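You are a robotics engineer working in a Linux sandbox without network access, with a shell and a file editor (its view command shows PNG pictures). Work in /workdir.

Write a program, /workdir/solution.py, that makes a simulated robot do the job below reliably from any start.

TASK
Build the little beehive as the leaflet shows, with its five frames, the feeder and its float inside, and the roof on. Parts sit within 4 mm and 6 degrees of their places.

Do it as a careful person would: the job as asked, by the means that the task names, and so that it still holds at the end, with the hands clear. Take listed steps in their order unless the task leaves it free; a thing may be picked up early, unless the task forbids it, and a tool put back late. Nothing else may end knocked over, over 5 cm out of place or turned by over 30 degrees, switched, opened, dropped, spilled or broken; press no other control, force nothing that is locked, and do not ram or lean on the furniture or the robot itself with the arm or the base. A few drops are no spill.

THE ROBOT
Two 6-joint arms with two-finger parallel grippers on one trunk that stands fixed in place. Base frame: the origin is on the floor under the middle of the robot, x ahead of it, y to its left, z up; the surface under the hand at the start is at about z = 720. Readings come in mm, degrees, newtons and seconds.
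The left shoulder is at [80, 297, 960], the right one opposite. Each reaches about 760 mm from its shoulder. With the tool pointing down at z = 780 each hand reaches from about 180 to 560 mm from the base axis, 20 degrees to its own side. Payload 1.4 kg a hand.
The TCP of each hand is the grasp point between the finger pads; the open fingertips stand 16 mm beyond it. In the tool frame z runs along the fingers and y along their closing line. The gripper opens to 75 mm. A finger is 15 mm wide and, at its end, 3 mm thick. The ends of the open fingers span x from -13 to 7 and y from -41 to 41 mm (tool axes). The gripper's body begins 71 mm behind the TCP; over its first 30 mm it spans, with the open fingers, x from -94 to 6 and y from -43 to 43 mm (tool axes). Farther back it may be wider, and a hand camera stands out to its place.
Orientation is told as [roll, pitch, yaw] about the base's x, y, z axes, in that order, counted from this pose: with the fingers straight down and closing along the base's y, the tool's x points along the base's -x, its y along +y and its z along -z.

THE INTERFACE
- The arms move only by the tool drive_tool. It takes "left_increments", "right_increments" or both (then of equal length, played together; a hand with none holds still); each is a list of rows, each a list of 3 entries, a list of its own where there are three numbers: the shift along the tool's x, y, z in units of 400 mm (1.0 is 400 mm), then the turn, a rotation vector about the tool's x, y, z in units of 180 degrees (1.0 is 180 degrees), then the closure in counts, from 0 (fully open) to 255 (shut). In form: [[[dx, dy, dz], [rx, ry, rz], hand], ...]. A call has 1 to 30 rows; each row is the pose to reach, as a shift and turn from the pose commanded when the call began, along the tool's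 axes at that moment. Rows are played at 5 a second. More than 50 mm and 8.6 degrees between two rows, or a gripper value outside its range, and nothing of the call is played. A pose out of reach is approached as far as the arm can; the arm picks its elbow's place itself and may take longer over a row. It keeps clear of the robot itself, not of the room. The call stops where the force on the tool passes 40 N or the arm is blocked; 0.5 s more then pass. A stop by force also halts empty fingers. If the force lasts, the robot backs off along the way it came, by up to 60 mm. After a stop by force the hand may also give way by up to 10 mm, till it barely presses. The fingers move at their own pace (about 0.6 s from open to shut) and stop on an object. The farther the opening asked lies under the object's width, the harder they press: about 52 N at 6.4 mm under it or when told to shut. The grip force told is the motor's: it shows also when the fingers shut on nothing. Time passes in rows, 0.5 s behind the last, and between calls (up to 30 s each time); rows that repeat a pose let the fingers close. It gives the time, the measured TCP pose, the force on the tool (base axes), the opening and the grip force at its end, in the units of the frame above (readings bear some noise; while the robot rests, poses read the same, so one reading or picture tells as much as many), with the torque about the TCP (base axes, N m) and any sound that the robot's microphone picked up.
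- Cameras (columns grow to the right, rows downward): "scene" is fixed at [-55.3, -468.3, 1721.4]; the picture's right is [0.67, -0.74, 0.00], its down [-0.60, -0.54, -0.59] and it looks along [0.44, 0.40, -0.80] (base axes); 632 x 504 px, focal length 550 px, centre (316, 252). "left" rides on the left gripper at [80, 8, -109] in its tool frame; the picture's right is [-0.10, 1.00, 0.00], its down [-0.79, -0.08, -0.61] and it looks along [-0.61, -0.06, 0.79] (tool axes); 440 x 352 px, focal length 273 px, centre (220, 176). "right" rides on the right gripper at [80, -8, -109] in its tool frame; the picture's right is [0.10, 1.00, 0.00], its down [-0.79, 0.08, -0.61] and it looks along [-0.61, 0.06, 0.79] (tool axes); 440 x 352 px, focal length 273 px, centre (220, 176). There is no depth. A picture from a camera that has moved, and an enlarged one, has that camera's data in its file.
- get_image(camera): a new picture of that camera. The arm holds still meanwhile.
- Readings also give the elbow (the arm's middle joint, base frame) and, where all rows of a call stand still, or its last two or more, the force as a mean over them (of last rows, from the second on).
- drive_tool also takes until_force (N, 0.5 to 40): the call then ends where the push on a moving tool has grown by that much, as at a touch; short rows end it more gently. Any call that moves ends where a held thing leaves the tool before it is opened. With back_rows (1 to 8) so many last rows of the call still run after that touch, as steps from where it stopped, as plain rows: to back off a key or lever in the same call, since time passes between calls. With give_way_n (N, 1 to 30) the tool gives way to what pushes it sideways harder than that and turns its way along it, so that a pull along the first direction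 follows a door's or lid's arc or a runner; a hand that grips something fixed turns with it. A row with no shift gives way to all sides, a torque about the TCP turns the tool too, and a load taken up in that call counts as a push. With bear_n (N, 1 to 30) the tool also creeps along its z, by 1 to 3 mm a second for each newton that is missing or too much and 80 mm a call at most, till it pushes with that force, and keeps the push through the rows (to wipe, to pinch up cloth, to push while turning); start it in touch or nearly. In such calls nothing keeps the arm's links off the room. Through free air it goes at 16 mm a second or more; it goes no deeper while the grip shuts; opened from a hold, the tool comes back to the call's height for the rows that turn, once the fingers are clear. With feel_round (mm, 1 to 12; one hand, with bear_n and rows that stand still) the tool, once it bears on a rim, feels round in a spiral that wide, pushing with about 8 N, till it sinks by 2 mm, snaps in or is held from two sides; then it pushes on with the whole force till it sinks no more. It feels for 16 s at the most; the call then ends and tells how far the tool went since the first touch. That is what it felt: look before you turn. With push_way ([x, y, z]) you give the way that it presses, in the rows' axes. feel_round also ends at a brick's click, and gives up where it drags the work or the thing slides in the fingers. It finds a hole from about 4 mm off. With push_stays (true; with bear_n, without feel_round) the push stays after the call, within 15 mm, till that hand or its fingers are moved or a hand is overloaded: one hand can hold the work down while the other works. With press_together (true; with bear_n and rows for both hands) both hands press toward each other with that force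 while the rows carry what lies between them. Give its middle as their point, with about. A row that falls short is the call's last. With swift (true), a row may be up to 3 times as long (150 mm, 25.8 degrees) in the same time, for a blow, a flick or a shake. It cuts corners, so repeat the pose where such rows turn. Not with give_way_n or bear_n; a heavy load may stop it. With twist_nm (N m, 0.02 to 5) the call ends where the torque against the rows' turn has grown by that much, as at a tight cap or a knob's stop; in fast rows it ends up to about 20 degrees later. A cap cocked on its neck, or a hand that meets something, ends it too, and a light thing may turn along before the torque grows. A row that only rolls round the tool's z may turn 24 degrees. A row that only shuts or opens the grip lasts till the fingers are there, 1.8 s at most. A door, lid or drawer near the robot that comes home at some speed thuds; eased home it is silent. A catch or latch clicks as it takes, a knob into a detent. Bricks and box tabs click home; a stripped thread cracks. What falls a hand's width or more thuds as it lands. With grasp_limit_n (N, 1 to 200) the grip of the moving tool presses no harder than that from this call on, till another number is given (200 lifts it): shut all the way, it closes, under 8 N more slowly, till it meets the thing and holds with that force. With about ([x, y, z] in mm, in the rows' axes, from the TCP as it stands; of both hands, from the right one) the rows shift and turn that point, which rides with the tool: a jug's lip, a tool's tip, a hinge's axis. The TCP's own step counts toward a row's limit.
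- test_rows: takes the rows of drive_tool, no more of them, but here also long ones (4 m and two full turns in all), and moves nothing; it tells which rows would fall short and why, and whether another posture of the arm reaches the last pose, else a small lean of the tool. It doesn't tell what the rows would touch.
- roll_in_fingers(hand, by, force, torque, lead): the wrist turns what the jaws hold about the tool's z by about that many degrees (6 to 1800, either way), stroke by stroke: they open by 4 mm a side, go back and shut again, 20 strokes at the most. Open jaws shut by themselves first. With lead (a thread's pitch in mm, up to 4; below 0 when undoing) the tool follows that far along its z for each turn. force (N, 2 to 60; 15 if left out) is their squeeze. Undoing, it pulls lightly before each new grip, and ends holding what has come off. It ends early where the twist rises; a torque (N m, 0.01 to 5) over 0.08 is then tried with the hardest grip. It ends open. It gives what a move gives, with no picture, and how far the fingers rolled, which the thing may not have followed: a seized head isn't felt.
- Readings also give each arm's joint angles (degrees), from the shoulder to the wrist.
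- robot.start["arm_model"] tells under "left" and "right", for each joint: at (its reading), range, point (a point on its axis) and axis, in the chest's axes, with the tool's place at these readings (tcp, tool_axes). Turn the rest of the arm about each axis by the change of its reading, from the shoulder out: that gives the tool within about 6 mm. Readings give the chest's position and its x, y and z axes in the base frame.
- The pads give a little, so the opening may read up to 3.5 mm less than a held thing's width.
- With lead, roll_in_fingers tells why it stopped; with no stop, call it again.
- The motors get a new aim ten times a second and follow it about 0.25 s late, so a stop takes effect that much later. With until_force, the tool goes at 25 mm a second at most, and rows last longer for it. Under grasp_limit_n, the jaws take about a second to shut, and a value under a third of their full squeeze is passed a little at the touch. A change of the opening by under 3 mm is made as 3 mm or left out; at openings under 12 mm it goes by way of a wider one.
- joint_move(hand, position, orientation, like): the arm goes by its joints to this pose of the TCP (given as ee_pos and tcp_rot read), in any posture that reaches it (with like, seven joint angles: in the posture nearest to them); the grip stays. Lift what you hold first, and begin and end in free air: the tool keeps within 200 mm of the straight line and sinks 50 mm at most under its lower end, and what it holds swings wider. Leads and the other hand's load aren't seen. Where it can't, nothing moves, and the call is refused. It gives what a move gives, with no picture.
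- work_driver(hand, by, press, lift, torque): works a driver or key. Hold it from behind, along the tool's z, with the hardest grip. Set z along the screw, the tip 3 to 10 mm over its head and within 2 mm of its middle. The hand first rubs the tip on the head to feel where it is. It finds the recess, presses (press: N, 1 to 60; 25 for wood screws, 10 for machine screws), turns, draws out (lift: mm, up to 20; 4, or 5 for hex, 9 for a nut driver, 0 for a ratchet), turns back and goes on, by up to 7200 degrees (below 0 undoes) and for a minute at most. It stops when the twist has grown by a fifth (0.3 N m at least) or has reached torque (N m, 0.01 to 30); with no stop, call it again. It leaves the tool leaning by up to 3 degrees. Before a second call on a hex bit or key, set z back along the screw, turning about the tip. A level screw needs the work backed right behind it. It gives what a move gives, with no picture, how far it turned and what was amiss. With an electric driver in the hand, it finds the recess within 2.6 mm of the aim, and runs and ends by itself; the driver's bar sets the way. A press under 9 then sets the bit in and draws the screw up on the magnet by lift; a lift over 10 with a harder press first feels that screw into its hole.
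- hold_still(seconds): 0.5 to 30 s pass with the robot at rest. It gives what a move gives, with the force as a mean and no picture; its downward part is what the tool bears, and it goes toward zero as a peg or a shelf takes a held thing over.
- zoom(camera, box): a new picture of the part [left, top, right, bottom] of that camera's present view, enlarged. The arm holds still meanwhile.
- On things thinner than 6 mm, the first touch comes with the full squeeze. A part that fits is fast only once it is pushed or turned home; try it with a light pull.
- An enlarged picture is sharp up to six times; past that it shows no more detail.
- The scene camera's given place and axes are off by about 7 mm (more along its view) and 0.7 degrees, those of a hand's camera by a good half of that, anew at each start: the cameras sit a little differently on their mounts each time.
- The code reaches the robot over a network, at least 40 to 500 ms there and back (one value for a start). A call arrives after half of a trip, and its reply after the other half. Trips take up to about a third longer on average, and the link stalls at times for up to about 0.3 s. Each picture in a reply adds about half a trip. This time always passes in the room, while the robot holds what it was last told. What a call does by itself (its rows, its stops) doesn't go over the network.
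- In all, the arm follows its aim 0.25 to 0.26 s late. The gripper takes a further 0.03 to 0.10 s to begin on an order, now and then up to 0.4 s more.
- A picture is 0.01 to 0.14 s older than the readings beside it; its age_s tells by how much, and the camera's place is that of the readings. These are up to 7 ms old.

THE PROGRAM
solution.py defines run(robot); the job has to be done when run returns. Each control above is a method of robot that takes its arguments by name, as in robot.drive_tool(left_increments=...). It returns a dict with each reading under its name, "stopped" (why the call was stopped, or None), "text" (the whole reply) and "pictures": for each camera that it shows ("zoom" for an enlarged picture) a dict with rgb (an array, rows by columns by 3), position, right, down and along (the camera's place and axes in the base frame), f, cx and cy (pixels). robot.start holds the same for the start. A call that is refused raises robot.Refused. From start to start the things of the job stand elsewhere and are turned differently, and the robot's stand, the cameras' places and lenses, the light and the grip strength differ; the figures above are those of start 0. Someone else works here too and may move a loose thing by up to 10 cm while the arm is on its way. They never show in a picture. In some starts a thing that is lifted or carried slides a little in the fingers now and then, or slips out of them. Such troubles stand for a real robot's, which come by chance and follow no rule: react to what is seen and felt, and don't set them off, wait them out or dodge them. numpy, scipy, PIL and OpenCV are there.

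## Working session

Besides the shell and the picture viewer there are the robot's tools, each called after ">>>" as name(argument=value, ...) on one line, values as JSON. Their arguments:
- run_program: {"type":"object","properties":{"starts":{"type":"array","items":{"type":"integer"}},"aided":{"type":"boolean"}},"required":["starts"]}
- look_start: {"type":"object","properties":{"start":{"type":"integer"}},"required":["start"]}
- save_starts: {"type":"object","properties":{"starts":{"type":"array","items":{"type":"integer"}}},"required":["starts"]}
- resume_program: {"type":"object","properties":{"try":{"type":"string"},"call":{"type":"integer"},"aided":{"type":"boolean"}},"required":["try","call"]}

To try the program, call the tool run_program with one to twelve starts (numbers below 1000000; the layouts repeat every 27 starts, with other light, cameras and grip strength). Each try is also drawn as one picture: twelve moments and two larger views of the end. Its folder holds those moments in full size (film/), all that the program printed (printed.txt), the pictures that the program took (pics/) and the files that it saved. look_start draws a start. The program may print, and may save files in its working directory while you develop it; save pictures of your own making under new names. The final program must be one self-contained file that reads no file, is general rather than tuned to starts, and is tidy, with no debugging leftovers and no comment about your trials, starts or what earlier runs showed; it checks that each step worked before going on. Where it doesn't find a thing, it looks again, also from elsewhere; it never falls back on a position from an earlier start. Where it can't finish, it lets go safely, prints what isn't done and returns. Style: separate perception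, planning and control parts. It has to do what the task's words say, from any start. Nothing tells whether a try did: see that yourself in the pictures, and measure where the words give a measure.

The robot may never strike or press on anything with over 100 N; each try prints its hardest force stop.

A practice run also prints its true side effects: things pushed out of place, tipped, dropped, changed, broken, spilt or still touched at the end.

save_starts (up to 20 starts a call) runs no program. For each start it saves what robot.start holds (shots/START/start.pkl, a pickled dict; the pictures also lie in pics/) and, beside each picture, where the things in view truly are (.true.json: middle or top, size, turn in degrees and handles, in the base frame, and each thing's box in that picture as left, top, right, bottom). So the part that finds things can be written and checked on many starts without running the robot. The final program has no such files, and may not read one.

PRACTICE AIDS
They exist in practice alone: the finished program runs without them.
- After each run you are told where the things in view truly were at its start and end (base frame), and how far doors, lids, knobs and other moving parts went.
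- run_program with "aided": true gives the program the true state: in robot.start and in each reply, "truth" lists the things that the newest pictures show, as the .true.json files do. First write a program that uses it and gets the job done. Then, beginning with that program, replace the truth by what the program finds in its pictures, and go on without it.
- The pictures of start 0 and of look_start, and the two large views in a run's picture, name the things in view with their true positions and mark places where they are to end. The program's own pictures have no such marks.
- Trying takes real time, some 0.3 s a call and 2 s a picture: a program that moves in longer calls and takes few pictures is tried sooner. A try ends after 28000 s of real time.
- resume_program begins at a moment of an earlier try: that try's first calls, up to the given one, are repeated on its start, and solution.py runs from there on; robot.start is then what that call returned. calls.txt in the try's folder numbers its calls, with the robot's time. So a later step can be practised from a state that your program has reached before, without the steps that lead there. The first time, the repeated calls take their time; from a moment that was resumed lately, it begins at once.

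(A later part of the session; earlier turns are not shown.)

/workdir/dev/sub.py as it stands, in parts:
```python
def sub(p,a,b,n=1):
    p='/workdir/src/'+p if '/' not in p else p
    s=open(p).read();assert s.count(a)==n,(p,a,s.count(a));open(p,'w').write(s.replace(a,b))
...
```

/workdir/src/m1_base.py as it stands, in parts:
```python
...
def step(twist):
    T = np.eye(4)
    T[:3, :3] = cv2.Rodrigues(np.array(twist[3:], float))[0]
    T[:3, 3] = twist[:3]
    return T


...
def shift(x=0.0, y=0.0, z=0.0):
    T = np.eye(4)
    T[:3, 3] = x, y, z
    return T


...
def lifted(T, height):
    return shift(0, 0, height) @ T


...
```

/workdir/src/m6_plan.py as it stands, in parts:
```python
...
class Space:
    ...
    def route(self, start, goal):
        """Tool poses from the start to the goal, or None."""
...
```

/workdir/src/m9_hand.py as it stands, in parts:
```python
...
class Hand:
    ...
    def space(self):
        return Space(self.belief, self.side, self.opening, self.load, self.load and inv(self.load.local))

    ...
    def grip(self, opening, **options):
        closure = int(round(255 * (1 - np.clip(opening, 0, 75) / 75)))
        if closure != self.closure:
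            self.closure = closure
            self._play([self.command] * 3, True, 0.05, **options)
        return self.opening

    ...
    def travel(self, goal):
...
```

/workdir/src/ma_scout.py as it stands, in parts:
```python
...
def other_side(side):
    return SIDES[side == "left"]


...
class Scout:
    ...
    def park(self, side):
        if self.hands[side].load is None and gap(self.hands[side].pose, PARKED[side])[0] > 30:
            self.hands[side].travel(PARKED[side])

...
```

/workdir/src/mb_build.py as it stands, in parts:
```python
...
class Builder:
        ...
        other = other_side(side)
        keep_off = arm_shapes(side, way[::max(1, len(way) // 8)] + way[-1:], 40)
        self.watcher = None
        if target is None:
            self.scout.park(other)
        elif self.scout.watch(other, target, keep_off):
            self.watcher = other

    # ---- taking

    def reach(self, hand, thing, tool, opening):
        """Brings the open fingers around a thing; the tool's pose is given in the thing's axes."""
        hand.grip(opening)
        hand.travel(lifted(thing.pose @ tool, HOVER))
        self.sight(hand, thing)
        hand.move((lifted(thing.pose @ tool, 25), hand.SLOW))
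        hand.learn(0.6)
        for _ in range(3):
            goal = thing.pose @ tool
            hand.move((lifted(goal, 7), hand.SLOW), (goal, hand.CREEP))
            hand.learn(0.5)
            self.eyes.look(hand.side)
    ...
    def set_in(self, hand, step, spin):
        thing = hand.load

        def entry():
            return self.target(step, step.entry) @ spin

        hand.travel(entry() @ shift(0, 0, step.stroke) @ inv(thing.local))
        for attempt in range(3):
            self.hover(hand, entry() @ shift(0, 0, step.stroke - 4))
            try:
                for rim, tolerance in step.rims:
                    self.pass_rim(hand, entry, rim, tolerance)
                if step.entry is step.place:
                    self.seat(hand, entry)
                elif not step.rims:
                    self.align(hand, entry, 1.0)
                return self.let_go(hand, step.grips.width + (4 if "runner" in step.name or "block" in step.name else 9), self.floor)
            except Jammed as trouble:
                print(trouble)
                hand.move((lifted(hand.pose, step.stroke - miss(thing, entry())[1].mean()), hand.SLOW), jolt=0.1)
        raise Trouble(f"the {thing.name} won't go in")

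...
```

```bash
cd /workdir; cat src/m7_steps.py src/m8_site.py
```

```text
from m6_plan import *

# ======================================================================================
# Planning 2: the leaflet's steps, and which hand takes a part how
# ======================================================================================


class Grips:
    """Ways to hold a thing, as tool poses in its axes, each with a cost in degrees of slack.

    With a skew the open hand comes in rolled and turned by that much, and the thing yields as the fingers shut.
    """

    def __init__(self, width, opening, spots, offsets=(0,), yaws=(0, 180), leans=(-20, -10, 0, 8, 16, 24, 32, 40), rolls=(0,), turns=(0,)):
        self.width, self.opening, self.shut = width, opening, width - 1.4
        ways = list(itertools.product(spots, offsets, yaws, leans, itertools.product(rolls, turns)))
        tips = DOWN @ shift(0, 0, -16)
        self.held = np.array([spot @ shift(offset) @ turn("z", yaw) @ turn("y", -lean) @ tips for spot, offset, yaw, lean, _ in ways])
        self.open = np.array([spot @ shift(offset) @ turn("z", yaw + skew[1]) @ turn("x", skew[0]) @ turn("y", -lean) @ tips
                              for spot, offset, yaw, lean, skew in ways])
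        self.costs = np.array([0.06 * abs(offset) + 0.05 * abs(lean) + 0.4 * abs(skew[0]) + 0.2 * abs(skew[1]) for _, offset, _, lean, skew in ways])


class Step:
    """A part, its place in the hive's axes, and its way in.

    The part comes down from stroke above its entry, where it is let go. Rims are the heights above the entry
    at which it meets a narrow opening, each with how exactly it must stand there; guides are the parts that make up that opening.
    """

    def __init__(self, name, grips, place, stroke, rims, guides=(), entry=None, spins=(0, 180)):
        self.name, self.grips, self.place, self.stroke, self.rims, self.guides = name, grips, place, stroke, rims, guides
        self.entry, self.spins = place if entry is None else entry, turn("z", spins)

    def fitting(self):
        """For each spin and grip: whether the hand has room in the hive as built so far."""
        built = [(SHAPES["floor"], np.eye(4))] + [(SHAPES[KIND[step.name]], step.place) for step in STEPS[:STEPS.index(self)]]
        hand = hand_points(self.grips.shut)
        return np.array([[clearance(moved(self.entry @ spin @ tool, hand), built, 2) > -0.8 for tool in self.grips.held] for spin in self.spins])


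def leaflet():
    across, back = turn("z", 90), turn("z", 180)
    end_wall = Grips(10, 28, [shift(0, 0, 95)], (0, -20, 20))
    long_wall = Grips(10, 28, [shift(0, 0, 96)], (0, -25, 25, -50, 50))
    steps = [Step(f"end wall {k + 1}", end_wall, shift(x, 0, FLOOR_TOP) @ across, 125, [(WALL_HEIGHT, 1)])
             for k, x in enumerate((END_WALL_X, -END_WALL_X))]
    steps += [Step("back wall", long_wall, shift(0, LONG_WALL_Y, FLOOR_TOP), 125, [(WALL_HEIGHT, 1)], spins=[0]),
              Step("front wall", long_wall, shift(0, -LONG_WALL_Y, FLOOR_TOP) @ back, 125, [(WALL_HEIGHT, 1)], spins=[0])]
    # There is no room for a finger between block and wall, so the block goes in leaning and rights itself.
    steps += [Step("entrance block", Grips(12, 32, [shift(0, 0, 21)], (0, -15, 15), leans=range(-32, 33, 8)), shift(0, -89.4, FLOOR_TOP),
                   25, [(6, 1)], entry=shift(0, -87.2, 26.8) @ turn("x", 26))]
    runner = Grips(3.8, 20, [shift(0, 0, 24)], (0, -30, 30), leans=(-16, -8, 0, 8, 16, 24, 32))
    for k, (wall, y) in enumerate((("back wall", LONG_WALL_Y - SLOT_Y), ("front wall", SLOT_Y - LONG_WALL_Y))):
        steps += [Step(f"runner {k + 1}", runner, shift(0, y, FLOOR_TOP + SLOT_BOTTOM), 47, [(LEDGE_TOP - SLOT_BOTTOM, 1)], [wall])]
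    runners, hung = ("runner 1", "runner 2"), FLOOR_TOP + SLOT_BOTTOM + NOTCH_BOTTOM - LUG_BOTTOM
    hanging = [(FLOOR_TOP + LEDGE_TOP - hung, 2), (10, 1)]
    frame = Grips(14, 26, [shift(0, 0, 83)], (0, -15, 15))
    steps += [Step(f"frame {k + 1}", frame, shift(30 * k - 75, 0, hung) @ across, 114, hanging, runners) for k in range(5)]
    steps += [Step("feeder", Grips(22, 34, [shift(0, 0, 80)], (0, -15, 15)), shift(75, 0, hung) @ across, 114, hanging, runners),
              Step("float", Grips(12, 32, [shift(0, 0, 6.5)], (0, -20, 20), leans=range(-32, 33, 8)), shift(75, 0, hung + 4) @ across,
                   28, [], ["feeder"], entry=shift(75, 0, hung + 90) @ across)]
    battens = [shift(x, 0, 16) @ across for x in (-50, 50)]
    steps += [Step("crown board", Grips(13.6, 34, battens, (0, -20, 20, -40, 40)), shift(0, 0, POST_TOP - 5), 20, [(5, 1.2)]),
              Step("cork", Grips(34, 50, [shift(0, 0, 15.5)], yaws=range(0, 360, 30), leans=range(-24, 41, 8)), shift(0, 0, POST_TOP - 4.2),
                   40, [(10, 1)], ["crown board"], spins=range(0, 360, 90)),
              Step("roof", Grips(18, 38, [shift(0, 0, 54)]), shift(0, 0, 112.5), 52, [(23, 1.5)], ["crown board"])]
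    return steps


STEPS = leaflet()
HOVER, LEAST_SLACK = 40.0, 2.0

# Grips that need only bring a part to a better spot on the bench.
ROUGH_GRIPS = {
    "entrance block": Grips(12, 32, [shift(0, 0, 16)], (0, -28, 28), leans=range(-30, 31, 15), rolls=(0, -12, 12, -24, 24)),
    "float": Grips(12, 28, [shift(0, 0, 6.5)], (0, -20, 20, -38, 38), leans=range(-30, 31, 15), rolls=(0, -10, 10, -18, 18)),
    "cork": Grips(34, 48, [shift(0, 0, 14)], yaws=range(0, 360, 15), leans=range(-32, 41, 8)),
    "crown board": Grips(13.6, 50, [shift(x, 0, z) @ turn("z", 90) for x in (-50, 50) for z in (17, 21.5)], (0, -45, 45), leans=(0, 30),
                         rolls=(0, -10, 10), turns=(0, -20, 20, -35, 35)),
    "roof": Grips(18, 52, [shift(0, 0, 57)], leans=(0, 20, 35), rolls=(0, -10, 10), turns=(0, -20, 20, -35, 35)),
}


def slack_over(arm, tools, rise):
    """The slack that an arm has both at these tool poses and so far above them."""
    return np.minimum(arm.slack(tools), arm.slack(lifted(tools, rise)))


def slack_at(arm, entries, grasps, stroke):
    """The slack that an arm has both at a part's entry and at the start of its stroke."""
    return np.minimum(arm.slack(entries @ grasps), arm.slack(entries @ shift(0, 0, stroke) @ grasps))


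def ease(slack):
    """How easy a move is; slack beyond a dozen degrees adds little."""
    return np.minimum(slack, 12 + 0.2 * (slack - 12))


def grasps_at_hand(belief, thing, grips, gone=()):
    """For each hand that reaches the thing as it lies: which of the grips it can take, their slack and their cost."""
    for side, arm in belief.arms.items():
        tools = thing.pose @ grips.open
        slack = slack_over(arm, tools, HOVER)
        cramped = thing.parent is not None and arm.slack(lifted(tools, thing.shape.bounds[1, 2] + 15)) < LEAST_SLACK
        space = Space(belief, side, grips.opening, ignore=gone).alone()
        free = [k for k in np.nonzero(slack > LEAST_SLACK)[0] if space.room(tools[k], 3) > 1.2 and space.off_trunk(tools[k])]
        if free:
            yield side, np.array(free), slack[free], (grips.costs + 2.0 * cramped)[free]


class Transfer:
    """A hand, its grip of a part, which target it goes to, and the tool's way there."""

    def __init__(self, side, grips, grip, target, way):
        self.side, self.grips, self.grip, self.target, self.way = side, grips, grip, target, way


def plan_transfer(belief, thing, grips, targets, stroke):
    """The easiest way to bring a thing down onto one of these poses (base frame), or None."""
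    options = []
    for side, free, slack, costs in grasps_at_hand(belief, thing, grips):
        both = np.minimum(slack, slack_at(belief.arms[side], targets[:, None], grips.held[free], stroke))
        merit = np.where(both > LEAST_SLACK, ease(both) - costs - 0.05 * np.arange(len(targets))[:, None], -np.inf)
        options += [(merit[target, k], side, grip, target) for k, grip in enumerate(free)
                    for target in np.argsort(-merit[:, k])[:4] if merit[target, k] > -np.inf]
    for _, side, grip, target in sorted(options, key=lambda option: -option[0])[:150]:
        start, goal = thing.pose @ grips.open[grip], targets[target] @ grips.held[grip]
        hover = targets[target] @ shift(0, 0, stroke) @ grips.held[grip]
        empty = Space(belief, side, grips.shut, ignore=[thing]).alone()
        if empty.room(goal, 3) > -1.3 and empty.off_trunk(goal):
            way = Space(belief, side, grips.width, thing, grips.held[grip]).alone().route(lifted(start, HOVER), hover)
            if way is not None:
                return Transfer(side, grips, grip, target, [start, lifted(start, HOVER)] + way + [goal])
    return None
from m7_steps import *

# ======================================================================================
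# Planning 3: where the hive should stand. No one site suits both arms for every step,
# so the hive is slid on the bench when the steps to come are easier elsewhere.
# ======================================================================================

OUTLINE = np.array([T[:2, 3] for a, b in itertools.pairwise(
    [(-117, 87), (117, 87), (117, -87), (70, -87), (70, -125), (-70, -125), (-70, -87), (-117, -87), (-117, 87)])
    for T in between(shift(*a), shift(*b), 10, 1)])
HAND_CORNERS = np.array([(x, y, z) for x, half, z in ((-94, 44, -62), (9, 44, -62), (-94, 44, -105), (9, 44, -105),
                                                       (-150, 36, -130), (-150, 36, -200), (102, 24, -103))
                         for y in (-half, half)], float)


def ground_distance(points, thing):
    """Distance on the table from points to a thing's outline, below zero inside."""
    T, (low, high) = thing.pose, thing.shape.bounds[:, :2]
    local = (points - T[:2, 3]) @ T[:2, :2]
    x, y = np.moveaxis(np.maximum(low - local, local - high), -1, 0)
    return np.hypot(np.maximum(x, 0), np.maximum(y, 0)) + np.minimum(np.maximum(x, y), 0)


def bench_limits(belief):
    """Least and greatest x at which something may stand."""
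    x = belief.things["runner rack"].pose[0, 3]
    return max(TRUNK.high[0, 0] + 10, x + BENCH_FRONT), x + BACKDROP.low[0, 0]


def bystanders(belief, but):
    return [thing for thing in belief.known() if thing.parent is None and thing is not but]


class Sites:
    """A grid of poses to which the hive could be slid; the first is where it stands."""

    MARGIN, MOVE_COST, LATER_MOVE_COST, ASIDE_COST = 6.0, 0.7, 2.5, 0.8

    def __init__(self, belief):
        self.belief = belief
        floor = belief.things["floor"]
        near, far = bench_limits(belief)
        x, y = floor.pose[:2, 3]
        xs = np.arange(min(np.ceil((near + 60 - x) / 15), 0), max((far - 80 - x) / 15, 0) + 0.1)
        cells = np.array(sorted(itertools.product(xs, range(-32, 33), range(36)), key=any), int)
        poses = on_table(x + 15 * cells[:, 0], y + 10 * cells[:, 1], yaw_of(floor.pose) + 10 * cells[:, 2])
        large = [thing for thing in bystanders(belief, floor) if thing.name not in SMALL]
        roomy = np.min([ground_distance(poses[:, :2, 3], thing) for thing in large], axis=0) > 80
        cells, poses = cells[roomy], poses[roomy]
        outlines = OUTLINE @ poses[:, :2, :2].transpose(0, 2, 1) + poses[:, None, :2, 3]
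        rooms = [ground_distance(outlines, thing).min(1) for thing in large]
        rooms += [outlines[..., 0].min(1) - max(TRUNK.high[0, 0] + 10, near - 30), far - outlines[..., 0].max(1)]
        free = np.all([room >= min(self.MARGIN, room[0]) for room in rooms], axis=0)
        self.cells, self.poses, self.room = cells[free], poses[free], np.min(rooms, axis=0)[free]
        self.small = {thing: ground_distance(outlines[free], thing).min(1) for thing in bystanders(belief, floor) if thing.name in SMALL}

    def _ways(self, staying):
        """Cost of the way to each site past these small things, and each site's forerunner on it."""
        index = {cell: k for k, cell in enumerate(map(tuple, self.cells))
                 if all(self.small[thing][k] >= min(10, self.small[thing][0]) for thing in staying)}
        moves = [move for move in itertools.product((-1, 0, 1), repeat=3) if move > (0, 0, 0)]
        links = [(k, index[cell], np.linalg.norm([15 * dx, 10 * dy, 20 * da])) for (x, y, a), k in index.items()
                 for dx, dy, da in moves for cell in [(x + dx, y + dy, (a + da) % 36)] if cell in index]
        a, b, length = np.array(links + [(0, 0, 0)]).T
        a, b = a.astype(int), b.astype(int)
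        tightness = 1 + (np.maximum(22 - np.min([self.room] + [self.small[thing] for thing in staying], axis=0), 0) / 10) ** 2
        graph = sparse.coo_matrix((length * (tightness[a] + tightness[b]) / 2000, (a, b)), (len(self.cells),) * 2)
        return csgraph.dijkstra(graph, directed=False, indices=0, return_predecessors=True)

    def _leaves_room(self, tools, opening):
        """For each site and tool pose: whether the hand stays clear of the hive."""
        hand, room = hand_points(opening)[::5], np.ones((len(self.poses), len(tools)), bool)
        for k, tool in enumerate(tools):
            points = moved(tool, hand)
            points = points[points[:, 2] < TABLE + POST_TOP + 12, :2]
            near = np.linalg.norm(self.poses[:, :2, 3] - tool[:2, 3], axis=1) < 310
            local = np.abs((points - self.poses[near, None, :2, 3]) @ self.poses[near, :2, :2])
            room[near, k] = ((local[..., 0] > 125) | (local[..., 1] > 95)).all(1)
        return room

    def _ease_of_placing(self, step, side, chosen):
        """For each site and each of the chosen grips: the slack at the part's entry, with the best spin."""
        obstacles = surroundings(self.belief)
        if step.name == "entrance block":
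            obstacles += [(thing.shape, thing.pose) for thing in self.belief.known() if thing.line[-1].name == "frame rack"]
        best = np.full((len(self.poses), len(chosen)), -np.inf)
        for spin, fitting in zip(step.spins, step.fitting):
            entries, grasps = (self.poses @ step.entry @ spin)[:, None], step.grips.held[chosen]
            slack = np.where(fitting[chosen], slack_at(self.belief.arms[side], entries, grasps, step.stroke), -np.inf)
            site, grip = np.nonzero(slack > np.maximum(best, 0))
            goals = entries[site, 0] @ grasps[grip]
            corners = HAND_CORNERS @ goals[:, :3, :3].transpose(0, 2, 1) + goals[:, None, :3, 3]
            corners[..., :2] += step.stroke * entries[site, :, :2, 2]
            for shape, T in obstacles:
                local = moved(inv(T), corners)
                near = np.nonzero(((local > shape.bounds[0] - 12) & (local < shape.bounds[1] + 12)).all(2).any(1))[0]
                hit = near[((local[near, :, None] > shape.low - 12) & (local[near, :, None] < shape.high + 12)).all(3).any((1, 2))]
                slack[site[hit], grip[hit]] = -np.inf
            best = np.maximum(best, slack)
        return best

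    def _strains(self, step, gone):
        """How awkward a step is at each site (0 if easy, about 1 if just possible): as its part lies, and once it is set aside."""
        belief, thing, grips = self.belief, self.belief.things[step.name], step.grips
        direct, aside, fetchable = np.zeros((3, len(self.poses)))
        for side, free, slack, costs in grasps_at_hand(belief, thing, grips, gone):
            kept = np.argsort(costs - ease(slack))[:50]
            eases = ease(np.minimum(slack[kept], self._ease_of_placing(step, side, free[kept]))) - 0.5 * costs[kept]
            direct = np.maximum(direct, np.where(self._leaves_room(thing.pose @ grips.open[free[kept]], grips.opening), eases, 0).max(1))
        if thing.name in SMALL or (thing.name in ROUGH_GRIPS and direct.max() < 3):
            rough = ROUGH_GRIPS[thing.name]
            for side, free, _, _ in grasps_at_hand(belief, thing, rough, gone):
                plain = np.argsort(grips.costs)[:36]
                aside = np.maximum(aside, (ease(self._ease_of_placing(step, side, plain)) - 0.5 * grips.costs[plain]).max(1))
                fetchable += self._leaves_room(thing.pose @ rough.open[free[::1 + len(free) // 60]], rough.opening).any(1)
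        wanted = min(10.0, max(direct.max(), aside.max()))
        direct, aside = (np.where(best > min(3.0, 0.7 * wanted), (np.maximum(wanted - best, 0) / 7) ** 2, 50.0) for best in (direct, aside))
        return np.minimum(direct, aside + self.ASIDE_COST + 50 * (fetchable == 0)), aside + 50 * (fetchable[0] == 0)

    def choose(self, steps):
        """The poses along which to slide the hive before these steps, and the small things to set aside first."""
        things = [self.belief.things[step.name] for step in steps]
        hive = self.belief.family(self.belief.things["floor"])
        strains = [self._strains(step, hive + things[:k]) for k, step in enumerate(steps)]
        plans = []
        for aside in itertools.chain(*(itertools.combinations(self.small, count) for count in range(len(self.small) + 1))):
            later = np.zeros(len(self.poses))
            for thing, strain in zip(things[::-1], strains[::-1]):
                here = strain[thing in aside] + later
                later = np.minimum(here, here.min() + self.LATER_MOVE_COST * (4 if thing.name in ("cork", "roof") else 1))
            cost, forerunner = self._ways([thing for thing in self.small if thing not in aside])
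            cost = cost + here + self.MOVE_COST * (cost > 0) + self.ASIDE_COST * len(aside)
            plans.append((cost.min(), cost.argmin(), forerunner, aside))
        _, site, forerunner, aside = min(plans, key=lambda plan: plan[0])
        path = [site]
        while path[0]:
            path.insert(0, forerunner[path[0]])
        return self.poses[path], aside


def plan_slide(belief, path):
    """The hand, the part that it grips, its grips and the grasp (hive axes) that go farthest along the path, and how far."""
    floor = belief.things["floor"]
    family = belief.family(floor)
    posts = [shift(x * END_WALL_X, y * LONG_WALL_Y, POST_TOP - 26) for x in (-1, 1) for y in (-1, 1)]
    handles = [(floor, Grips(21.6, 44, posts, yaws=range(0, 360, 90), leans=(-10, 0, 10, 20, 30)))]
    handles += [(thing, Grips(10, 22, [shift(0, 0, 99)], (0, -30, 30))) for thing in family if "wall" in thing.name]
    handles += [(thing, STEPS[-3].grips) for thing in family if thing.name == "crown board"]
    options = []
    for (thing, grips), (side, arm) in itertools.product(handles, belief.arms.items()):
        grasps = inv(floor.pose) @ thing.pose @ grips.held
        slack = np.minimum.accumulate(slack_over(arm, path[:, None] @ grasps, HOVER))
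        for grasp, cost, left in zip(grasps, grips.costs, slack.T):
            reach = int((left > 4).sum())
            if reach > 1:
                options.append((3 * reach + ease(left[reach - 1]) - cost, side, thing, grips, grasp, reach))
    for _, side, thing, grips, grasp, reach in sorted(options, key=lambda option: -option[0]):
        if Space(belief, side, grips.opening).alone().room(floor.pose @ grasp, 3) > 1.5:
            space = Space(belief, side, grips.opening, ignore=family).alone()
            if all(space.room(T @ grasp, 12) > 10 for T in path[1:reach]):
                return side, thing, grips, grasp, reach
    return None


def spots_aside(belief, step, path):
    """Free poses on the bench for a part, clear of the hive's path; first those from which its step is easiest."""
    thing, grips = belief.things[step.name], step.grips
    near, far = bench_limits(belief)
    x, y, yaw = (g.ravel() for g in np.meshgrid(np.arange(near + 40, far, 25), np.arange(-800, 801, 25), np.arange(0, 180, 45)))
    poses = on_table(x, y, yaw + yaw_of(thing.pose))
    outline = SKIN[thing.shape][::7, :2] @ poses[:, :2, :2].transpose(0, 2, 1) + poses[:, None, :2, 3]
    others = [other for other in bystanders(belief, thing) if other.name != "floor"]
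    room = np.min([ground_distance(outline, other).min(1) for other in others], axis=0)
    off_path = np.linalg.norm(poses[:, None, :2, 3] - path[:, :2, 3], axis=2) - np.linalg.norm(OUTLINE, axis=1).max() - thing.shape.bounds[1, 0]
    free = (room > 20) & (off_path.min(1) > 15) & (outline[..., 0].min(1) > near + 20) & (outline[..., 0].max(1) < far + 60)
    poses, room, off_site = poses[free], room[free], off_path[free, -1]
    merit = np.zeros(len(poses))
    for arm in belief.arms.values():
        placing = np.where(step.fitting, slack_at(arm, (path[-1] @ step.entry @ step.spins)[:, None], grips.held, step.stroke), 0).max(0)
        picking = slack_over(arm, poses[:, None] @ grips.held, HOVER)
        merit = np.maximum(merit, ease(np.minimum(picking, np.maximum(placing, 3))).max(1) / 12 + 0.5 * (picking > 8).mean(1))
    merit += np.minimum(room, 70) / 150 + np.minimum(off_site, 110) / 150 + np.minimum(poses[:, 0, 3], 290) / 100
    return poses[np.argsort(np.linalg.norm(poses[:, :2, 3] - thing.pose[:2, 3], axis=1) / 700 - merit)]
```

```bash
cd /workdir; cat src/m9_hand.py src/ma_scout.py dev/lab.py dev/sum.py dev/tl.py dev/replay.py dev/ov.py dev/sub.py
```

```text
from m8_site import *

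# ======================================================================================
# Control 1: one arm
# ======================================================================================


class Trouble(Exception):
    """A step didn't go as planned."""


class Dropped(Trouble):
    """A part has slipped out of the fingers."""


class Hand:
    """Moves one arm by true poses of its tool and keeps the belief up with it."""

    FAST, SLOW, CREEP = (45.0, 8.0), (14.0, 3.0), (3.0, 0.8)

    def __init__(self, robot, belief, side):
        self.robot, self.belief, self.side, self.model = robot, belief, side, belief.arms[side]
        self.command = self.model.reading
        self.closure, self.load, self.hold = 0, None, 0.0

    @property
    def pose(self):
        return self.model.pose

    @property
    def opening(self):
        return self.model.opening

    def space(self):
        return Space(self.belief, self.side, self.opening, self.load, self.load and inv(self.load.local))

    def _play(self, commands, slow, jolt, **options):
        """Plays commanded poses; returns why the robot stopped, if it did."""
        for first in range(0, len(commands), 30):
            chunk = commands[first:first + 30]
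            twists = [twist_of(inv(self.command) @ T) for T in chunk]
            rows = [[(t[:3] / 400).tolist(), (t[3:] / np.pi).tolist(), self.closure] for t in twists]
            reply = self.robot.drive_tool(**{self.side + "_increments": rows}, **options)
            reading, stopped = tool_reading(reply, self.side), reply["stopped"]
            if not stopped and "bear_n" not in options and gap(reading, chunk[-1])[0] > 22:
                stopped = "it fell short"
            passed = [reading] if stopped else chunk[:-1] + [reading]
            self.belief.arm_moved(self.side, passed, reply[self.side + "_grip_width"], slow and not stopped, jolt)
            self.command = reading if stopped else chunk[-1]
            if self.load is not None and self.opening < max(self.hold - 3, self.hold / 2):
                raise Dropped(f"the {self.load.name} has slipped out of the fingers")
            if stopped:
                return stopped
        return None

    def move(self, *legs, jolt=0.0, **options):
        """Goes straight to each of these poses in turn; a leg is a pose and a pace."""
        commands, last = [self.command], self.pose
        for goal, pace in legs:
            for T in between(last, goal, 25, 5):
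                commands += between(commands[-1], self.model.command_for(T), *pace)
            last = goal
        return self._play(commands[1:], True, jolt, **options)

    def lower(self, tool):
        """Comes down to a pose from above, ending at a touch if the way is long; tells whether it got there."""
        guard = {"until_force": 12} if self.pose[2, 3] - tool[2, 3] > 14 else {}
        stopped = self.move((lifted(tool, 7), self.SLOW), (tool, self.CREEP), **guard)
        return not stopped and self.pose[2, 3] - tool[2, 3] < 10

    def learn(self, share):
        """After a move in free air: counts later rows from nearer to where the arm came to rest."""
        self.command = self.command @ step(share * twist_of(inv(self.command) @ self.model.reading))

    def grip(self, opening, **options):
        closure = int(round(255 * (1 - np.clip(opening, 0, 75) / 75)))
        if closure != self.closure:
            self.closure = closure
            self._play([self.command] * 3, True, 0.05, **options)
        return self.opening

    def bear(self, force, feel=None):
        """Creeps straight down till it pushes with this force; with feel (mm) it seeks an opening that far around."""
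        options, before = {} if feel is None else {"feel_round": feel}, self.model.reading[:3, 3]
        way = self.command[:3, :3].T @ (self.model.command_for(lifted(self.pose, -30))[:3, 3] - before)
        command = self.command.copy()
        if not self._play([self.command] * (1 if feel else 5), True, 0.1, bear_n=force, push_way=(way / np.linalg.norm(way)).tolist(), **options):
            command[:3, 3] = self.model.reading[:3, 3] - [0, 0, force / 2]
            self.command = command

    def travel(self, goal):
        way = self.space().route(self.pose, goal)
        if way is None:
            raise Trouble(f"no clear way for the {self.side} hand")
        rows, last = [], self.command
        commands = [self.model.command_for(T) for T in way]
        for command, following in zip(commands, commands[1:] + [None]):
            if following is None or (np.array(gap(last, following)) > self.FAST).any():
                rows += between(last, command, *self.FAST)
                last = command
        stopped = self._play(rows, False, 0.0)
        if stopped:
            raise Trouble(f"the {self.side} hand didn't get where it was sent: {stopped}")
        self.learn(0.4)
from m9_hand import *

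# ======================================================================================
# Control 2: moving the cameras, to find things and to learn the arms' errors
# ======================================================================================


def other_side(side):
    return SIDES[side == "left"]


def bearing_from(side, target):
    return np.arctan2(*(target - SHOULDER[side])[1::-1]) / DEG


class Scout:
    # Spots (x, y) of the bench that the left hand searches; the right hand takes their mirror images.
    LOOKOUTS = ((420, 350), (430, 680), (400, 60), (240, 400), (240, 80), (520, 200))

    def __init__(self, belief, eyes, hands):
        self.belief, self.eyes, self.hands = belief, eyes, hands

    def park(self, side):
        if self.hands[side].load is None and gap(self.hands[side].pose, PARKED[side])[0] > 30:
            self.hands[side].travel(PARKED[side])

    def turn_to(self, side, target, distance, elevation, bearing=None, keep_off=()):
        """Points a hand's camera at a place, clear of some more shapes; tells whether it could."""
        hand = self.hands[side]
        space = hand.space()
        for tool in viewpoints(self.belief, side, target, distance, elevation, bearing)[:150]:
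            if space.room(tool) > 30 and clearance(space.points(tool), keep_off, 50) >= 50 and space.route(hand.pose, tool):
                hand.travel(tool)
                return True
        return False

    def search(self, camera, wanted, around=None):
        """Takes a picture, corrects the belief by it, and searches it for those of the wanted things that are lost."""
        picture = self.eyes.take(camera, around)
        self.eyes.explain([picture])
        for thing in wanted:
            if thing.lost:
                self.eyes.find(picture, thing)

    def confirm(self, thing, side=None, elevation=60, aside=0):
        """Looks at a thing from near by; a loose thing that doesn't show there is lost again."""
        side = side or SIDES[int(thing.middle[1] < 0)]
        distance = 300 if thing.name in SMALL else 380
        if self.turn_to(side, thing.middle, distance, elevation, bearing_from(side, thing.middle) + aside):
            picture = self.eyes.take(side)
            if self.belief.family(thing) == [self.belief.things["floor"]]:
                self.eyes.settle_front(picture, thing)
            if self.eyes.explain([picture], [thing]).denies(self.belief.family(thing)):
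                self.belief.lose(thing)
                self.eyes.find(picture, thing)

    def locate(self, wanted):
        """Searches for lost things: with the fixed camera, then with the hands' cameras from ever other places."""
        unsure = [thing for thing in wanted if thing.lost]
        free = [side for side in SIDES if self.hands[side].load is None]
        for side in free:
            self.park(side)
        views = [("scene", None, 0)] + [(side, np.array([x, y * (1 if side == "left" else -1), TABLE + 20.0]), aside)
                                        for aside in (0, 60, -60) for x, y in self.LOOKOUTS for side in free]
        for camera, spot, aside in views:
            if spot is None or self.turn_to(camera, spot, 400, 62, bearing_from(camera, spot) + aside):
                self.search(camera, unsure)
            for thing in list(unsure):
                if not thing.lost:
                    self.confirm(thing, None if len(free) == 2 else free[0])
                    if not thing.lost:
                        unsure.remove(thing)
            if not unsure:
                return
        raise Trouble("can't find: " + ", ".join(thing.name for thing in unsure))

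    def survey(self):
        """Finds everything, then looks from more sides till both arms' errors are well known."""
        things = self.belief.things
        for stage in STAGES:
            self.locate([things[name] for name in stage])
        for side, rack in (("left", "wall rack"), ("right", "frame rack")):
            self.park(other_side(side))
            for name, elevation, aside in (("floor", 70, 60), (rack, 50, -50), ("floor", 45, -30)):
                self.confirm(things[name], side, elevation, aside)

    def watch(self, side, target, keep_off):
        """Sets a hand to watch a place from the side, out of the way of these shapes; else parks it."""
        hand = self.hands[side]
        hand.grip(75)
        uv, depth = self.eyes.picture_from(side, self.eyes.lenses[side]).project(target)
        well_placed = 330 < depth < 620 and np.abs(uv - (220, 110)).max() < 75
        if well_placed and clearance(hand.space().points(hand.pose), keep_off, 50) >= 50:
            return True
        if self.turn_to(side, target, 450, 42, keep_off=keep_off):
            return True
        self.park(side)
        return False
"harness for experiments: logs calls, saves overlays, checkpoints, records belief operations for offline replay"
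from dbg import *
import builtins,time,os,traceback,io
def log(*a):
    with open('log.txt' if LIVE[0] else '/dev/stdout','a') as o: print(ROBOT[0].n,*[' '.join('%.1f'%v for v in x) if isinstance(x,np.ndarray) else x for x in a],file=o)
builtins.log=log;builtins.tw=tw
from mb_build import *
import mb_build
mb_build.print=lambda *a:(log('PRINT',*a),builtins.print(ROBOT[0].n,*a))
READS=('joints allow','_mean force','stops so far','joints al','_ee_pos','_tcp_rot','_force:','_ft_torque','_grip_width','_joint','_elbow','time:','chest','truth')
class Logged:
    def __init__(s,robot): s.r=robot;s.n=0;s.start=robot.start;s.Refused=robot.Refused;s.truth=[];s.pics=0
    def __getattr__(s,k):
        f=getattr(s.r,k)
        def g(**a):
            s.n+=1;s.last=r=f(**a)
            if k=='drive_tool':
                s.truth=[];side='left' if 'left_increments' in a else 'right';extra=[l for l in r['text'].split('\n') if not any(w in l[:26] for w in READS) and l!=r['stopped']]
                with open('looks.txt','a') as o: print(s.n,'drive',side,len(a[side+'_increments']),r[side+'_ee_pos'],r[side+'_force'],r[side+'_grip_width'],r['stopped'] or '',extra,file=o)
                if r['stopped'] or extra: log('!!',(r['stopped'] or '')[:110],extra)
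            else: s.truth+=r.get('truth') or []
            return r
        return g
ROBOT=[None];DEPTH=[0];LIVE=[True]
class Names(pickle.Pickler):
    def persistent_id(s,o):
        if isinstance(o,Node): return ('node',o.name)
        if isinstance(o,ArmModel): return ('arm',o.name)
        if isinstance(o,Picture): return ('pic',o.camera.name,cv2.imencode('.png',np.ascontiguousarray(o.rgb),[cv2.IMWRITE_PNG_COMPRESSION,1])[1].tobytes(),o.focal,tuple(o.centre),tuple(o.table_colour))
TRUE={'floor':'hive floor','end wall':'hive end wall','back wall':'hive back wall','front wall':'hive front wall','runner':'notched runner','frame':'comb frame','feeder':'syrup feeder','float':'feeder float','cork':'feed hole cork','roof':'hive roof'}
def true_error(belief,thing,truth):
    "estimated minus true place of the thing's middle in the hive, in the thing's axes"
    F=[u for u in truth if u['name']=='hive floor'];c=[np.array(u['centre']) for u in truth if u['name']==TRUE.get(KIND[thing.name],thing.name)]
    if not F or not c: return None
    fl=belief.things['floor'];T=on_table(*F[0]['centre'][:2],F[0]['yaw'])@shift(0,19.1,0);L=inv(fl.pose)@thing.pose
    e=min((moved(L,thing.shape.middle)-moved(inv(T),p) for p in c),key=np.linalg.norm)
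    return e@L[:3,:3] if np.linalg.norm(e)<25 else None
def true_place(B,s,truth):
    "true offset of a part from its place, in the hive's axes"
    F=[u for u in truth if u['name']=='hive floor'];c=[u for u in truth if u['name']==TRUE.get(KIND[s.name],s.name)]
    if not F or not c: return None
    T=on_table(*F[0]['centre'][:2],F[0]['yaw'])@shift(0,19.1,0);m=moved(s.place,(0,0,14) if s.name=='crown board' else SHAPES[KIND[s.name]].middle)
    u=min(c,key=lambda u:np.linalg.norm(moved(inv(T),u['centre'])-m))
    return np.r_[moved(inv(T),u['centre'])-m,(u['yaw']-F[0]['yaw']+45)%90-45,u['tilt']]
def pictures_seen(eyes,sight):
    n=ROBOT[0].n;os.makedirs('ov',exist_ok=True)
    f=sight
    for k,P in enumerate(f.pictures):
        m=n-len(f.pictures)+1+k
        cv2.imwrite(f'ov/{m:04d}.jpg',overlay(f,P,1.5 if P.size[0]<500 else 1.0444)[...,::-1],[cv2.IMWRITE_JPEG_QUALITY,90])
        with open('looks.txt','a') as o: print(m,P.camera.name,round(P.focal),' '.join(f'{t.name}:{q/c:.2f}/{c:.0f}' for t,q,c in zip(f.things,f.found[k],f.count[k]) if c>5),file=o)
def recorded(cls,name):
    f=getattr(cls,name)
    def g(self,*a,**k):
        top=LIVE[0] and ROBOT[0] and not DEPTH[0]
        if top:
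            with open('ops.bin','ab') as o: Names(o).dump((ROBOT[0].n,cls.__name__,name,a,k,ROBOT[0].truth if name=='explain' else None))
        DEPTH[0]+=1
        try: r=f(self,*a,**k)
        finally: DEPTH[0]-=1
        if top and name=='explain' and OVERLAYS[0]: pictures_seen(self,r)
        return r
    setattr(cls,name,g)
OVERLAYS=[True]
for n in 'put seat lose loosen attach observe arm_moved reverse'.split(): recorded(Belief,n)
for n in 'explain find loosen settle_front'.split(): recorded(Eyes,n)
def start_no(): return int(os.getcwd().split('start')[-1].split('_')[0])
def wire(B,r):
    for o in (B.eyes,*B.hands.values()): o.robot=r
def save(B,name):
    r=ROBOT[0];wire(B,None);pickle.dump((r.n,B),open(f'cp{r.n}.pkl','wb'));wire(B,r);log('==',name,'t=%.0f'%(time.time()-T0[0]))
def folder(run):
    "run: 23 or '23.4' (run.start)"
    a=str(run).split('.');return sorted(glob.glob('/workdir/runs/%03d_start%s'%(int(a[0]),a[1] if a[1:] else '*')))[0]
def checkpoint(run,call):
    n,B=pickle.load(open(folder(run)+'/cp%d.pkl'%call,'rb'))
    for t in B.belief.things.values(): t.shape=SHAPES[KIND.get(t.name,t.name)]
    return B
def load(robot,path):
    B=checkpoint(*path);r=ROBOT[0]=Logged(robot);r.n=path[1];wire(B,r);T0[0]=time.time()
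    return B
T0=[time.time()]
def begin(robot,resume=None):
    if resume: return load(robot,resume)
    B=Builder(Logged(robot));ROBOT[0]=B.eyes.robot;save(B,'start');B.scout.survey()
    L=true_layout(start_no())
    log('survey',' '.join('%s %.0f/%.0f;'%(n,gap(L[n],B.belief.things[n].pose)[0],(yaw_of(inv(L[n])@B.belief.things[n].pose)+(90 if n!='floor' else 180))%(180 if n!='floor' else 360)-(90 if n!='floor' else 180)) for n in L))
    return B
def main(robot,resume=None,until=None):
    B=begin(robot,resume)
    for k,s in enumerate(STEPS):
        if s.name in B.placed: continue
        save(B,s.name)
        if s.name==until: break
        try: B.do(k)
        except Exception as e:
            log(traceback.format_exc());print(ROBOT[0].n,'FAILED',s.name,repr(e));save(B,'failed')
            for c in ('scene','left','right'): B.eyes.explain([B.eyes.take(c)])
            return
        log('TRUE',s.name,true_place(B,s,ROBOT[0].truth))
    for side in SIDES: B.scout.park(side)
    print('done')
    return B
"sum.py RUN [starts]: notable lines of a run's logs"
import sys,glob,re
for d in sorted(glob.glob('/workdir/runs/%03d_*'%int(sys.argv[1]))):
    if sys.argv[2:] and d.split('start')[-1] not in sys.argv[2:]: continue
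    print('##',d[14:]);T=[]
    for l in open(d+'/log.txt'):
        w=l.split()
        if len(w)<2: continue
        if w[1]=='TRUE':
            n=[x for x in w[2:] if re.match(r'-?\d+\.\d',x)];v=list(map(float,n))
            if not v or sum(x*x for x in v[:3])**.5>2.6 or abs(v[3])>2 or v[4]>2: T.append(' '.join(w[2:]))
        elif w[1] in('moved','PRINT','!!','felt','site','survey','NOTE') or (w[1]=='front' and float(w[3])>float(w[2])-15): print(l.rstrip()[:150])
    print('off:',' | '.join(T))
"tl.py RUN word [first last] [base]: true poses (hive axes) of things whose name has the word, when they change"
from lab import *
class U(pickle.Unpickler):
    def persistent_load(s,p): return None
def truths(run):
    o=open(folder(run)+'/ops.bin','rb')
    while True:
        try: n,cls,name,a,k,truth=U(o).load()
        except EOFError: return
        if truth: yield n,truth
if __name__=='__main__':
  for run in sys.argv[1].split(','):
    lim=[int(x) for x in sys.argv[3:] if x.isdigit()] or [0,10**9];last=[];F=None;out=[];base='base' in sys.argv
    for n,truth in truths(run):
        F=([u for u in truth if u['name']=='hive floor'] or [F])[0]
        if not lim[0]<=n<=lim[1] or F is None: continue
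        T=np.eye(4) if base else on_table(*F['centre'][:2],F['yaw'])@shift(0,19.1,0)
        for u in truth:
            p=moved(inv(T),u['centre'])
            if sys.argv[2] in u['name'] and (base or np.abs(p[:2]).max()<200):
                v=np.r_[p,(u['yaw']-(0 if base else F['yaw'])+90)%180-90,u['tilt']];near=[k for k,w in enumerate(last) if np.linalg.norm(w[:3]-p)<12]
                if near and np.abs(last[near[0]]-v).max()<1.6: continue
                if near: last[near[0]]=v
                else: last.append(v)
                out.append('%d:(%.0f %.0f %.0f y%.0f t%.0f)'%(n,*v))
    print(run,*out)
"replays a run's belief operations with the present code: replay.py RUN [first call] [last call] [ov]"
from lab import *
def replay(run,first=0,last=10**9,each=None):
    d=folder(run);LIVE[0]=False
    cps=sorted(int(f.split('cp')[-1][:-4]) for f in glob.glob(d+'/cp*.pkl'));c0=max([c for c in cps if c<=first] or cps[:1]);B=checkpoint(run,c0)
    nodes={n.name:n for n in B.belief.nodes}
    class U(pickle.Unpickler):
        def persistent_load(s,p):
            if p[0]=='pic': return (lambda:Picture(nodes[p[1]],cv2.imdecode(np.frombuffer(p[2],np.uint8),1),p[3],p[4],np.array(p[5],np.float32)))
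            return nodes[p[1]] if p[0]=='node' else B.belief.arms[p[1]]
    real=lambda x:[real(y) for y in x] if isinstance(x,list) else x() if callable(x) and x.__name__=='<lambda>' else x
    o=open(d+'/ops.bin','rb');ROBOT[0]=type('R',(),{})
    while True:
        try: n,cls,name,a,k,truth=U(o).load()
        except EOFError: return B
        if n<=c0 and c0: continue
        if n>last: return B
        if name in('observe','seat') and gap(a[0].pose,a[1].pose@a[2])[1]>90:
            F=np.eye(len(B.belief.cov));F[a[0].index,a[0].index]=adjoint(turn('z',180));B.belief.cov=F@B.belief.cov@F.T;a[0].local=a[0].local@turn('z',180)
        ROBOT[0].n=n;r=getattr(B.belief if cls=='Belief' else B.eyes,name)(*real(list(a)),**k)
        if name=='explain' and each: each(B,n,r,truth)
if __name__=='__main__':
    errs=[];ov='ov' in sys.argv;quiet='q' in sys.argv;os.chdir('/tmp')
    def each(B,n,sight,truth):
        if ov: pictures_seen(B.eyes,sight)
        for t in B.belief.known():
            if isinstance(t.parent,ArmModel) and len(sight.pictures)>1:
                e=true_error(B.belief,t,truth)
                if e is not None: errs.append(e)
                if not quiet: log(t.name,t.parent.name,e,'%.2f/%d'%sight.seen([t]),'hive %.2f/%d'%sight.seen(B.belief.family(B.floor)))
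    replay(sys.argv[1],*[int(x) for x in sys.argv[2:] if x.isdigit()],each=each)
    if errs: e=np.abs(errs);print(len(e),'rms',np.sqrt((e**2).mean(0)),'max',e.max(0))
import sys,glob,cv2
from sheet import sheet
a=sys.argv[1].split('.');run=glob.glob('/workdir/runs/%03d_start%s'%(int(a[0]),a[1] if a[1:] else '*'))[0];idx=eval(sys.argv[2]);have=sorted(int(f[-8:-4]) for f in glob.glob(run+'/ov/*.jpg'))
idx=[i for i in have if i in idx] if isinstance(idx,range) else [have[i] if i<0 else min(have,key=lambda h:abs(h-i-.1)) for i in idx]
sheet([cv2.imread(f'{run}/ov/{i:04d}.jpg')[...,::-1] for i in idx],'/workdir/v/a.png',int(sys.argv[3]) if len(sys.argv)>3 else 3,float(sys.argv[4]) if len(sys.argv)>4 else .7,idx)
def sub(p,a,b,n=1):
    p='/workdir/src/'+p if '/' not in p else p
    s=open(p).read();assert s.count(a)==n,(p,a,s.count(a));open(p,'w').write(s.replace(a,b))
def cut(p,a,b,new):
    "replace from marker a up to marker b (None: end)"
    p='/workdir/src/'+p if '/' not in p else p
    s=open(p).read();i=s.index(a);j=len(s) if b is None else s.index(b,i);open(p,'w').write(s[:i]+new+s[j:])
```

```bash
cd /workdir; cp -r src bak/src_c; cd dev; cat > /tmp/e.py <<'E'
from sub import *
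sub('mb_build.py','''    # ---- taking

    def reach(self, hand, thing, tool, opening):
        """Brings the open fingers around a thing; the tool's pose is given in the thing's axes."""
        hand.grip(opening)
        hand.travel(lifted(thing.pose @ tool, HOVER))''','''    def travel(self, hand, goal):
        """Goes by a clear way; the other hand leaves if it is what bars the way."""
        if hand.space().route(hand.pose, goal) is None:
            self.scout.park(other_side(hand.side))
            self.watcher = None
        hand.travel(goal)

    # ---- taking

    def reach(self, hand, thing, tool, opening):
        """Brings the open fingers around a thing; the tool's pose is given in the thing's axes."""
        hand.grip(opening)
        self.travel(hand, lifted(thing.pose @ tool, HOVER))''')
sub('mb_build.py','''        hand.travel(entry() @ shift(0, 0, step.stroke) @ inv(thing.local))''','''        self.travel(hand, entry() @ shift(0, 0, step.stroke) @ inv(thing.local))''')
E
python3 /tmp/e.py; cat dbg.py; df -h /workdir | tail -1; du -sh /workdir/runs
```

```text
"development helpers: overlays, truth"
import sys,pickle,glob,json
sys.path.insert(0,'/workdir/src');sys.path.insert(0,'/workdir/dev')
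from m4_track import *
from sheet import sheet
np.set_printoptions(precision=2,suppress=True,linewidth=170)
def tw(T): t=twist_of(T);return np.r_[t[:3],t[3:]/DEG]
def overlay(fit,P,sc=2):
    im=cv2.resize(np.ascontiguousarray(P.rgb),None,fx=sc,fy=sc,interpolation=cv2.INTER_CUBIC)
    if not fit.things: return im
    e=Edges(P,fit.things,[(t.shape,t.pose) for t in fit.things]+fit.others)
    if len(e.uv):
        _,m=e.match(np.zeros(len(e.uv)),1.15*np.hypot(.72,View.SHAPE_ERROR*P.focal/e.depth))
        for (u,v),g in zip(e.uv*sc-.5,m): cv2.circle(im,(int(u*16),int(v*16)),14,(0,255,255) if g>.5 else (255,0,255),-1,cv2.LINE_AA,4)
    return im
def truth_of(start,extra=()):
    th={}
    for t in [t for f in glob.glob(f'/workdir/shots/*/pics/*.true.json') if int(f.split('/')[3])%27==start%27 for t in json.load(open(f))['things']]+list(extra): th.setdefault(t['name'],set()).add((*t['centre'],t['yaw']))
    return th
def true_layout(start,extra=()):
    th=truth_of(start,extra);x,y=min(th['notched runner'],key=lambda c:c[1])[:2];c=list(th['hive floor'])[0]
    L={'floor':on_table(c[0],c[1],c[3])@shift(0,19,0),'wall rack':on_table(x,y+83.1),'runner rack':on_table(x,y),'frame rack':on_table(x+30,y-342.3)}
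    for n,s,e in (('crown board','crown board',0),('hive roof','roof',0),('entrance block','entrance block',0),('feeder float','float',90),('feed hole cork','cork',0)):
        if n in th: c=list(th[n])[0];L[s]=on_table(c[0],c[1],c[3]+e)
    return L
def init_truth(b,start,extra=(),mm=1.,deg=1.):
    for n,T in true_layout(start,extra).items(): b.put(b.things[n],None,T,spread((mm,mm,.1),(.03,.03,deg)))
/dev/vda        252G  3.6G   78G   5% /
1.9G	/workdir/runsTraceback (most recent call last):
  File "/tmp/e.py", line 1, in <module>
    from sub import *
ModuleNotFoundError: No module named 'sub'
```

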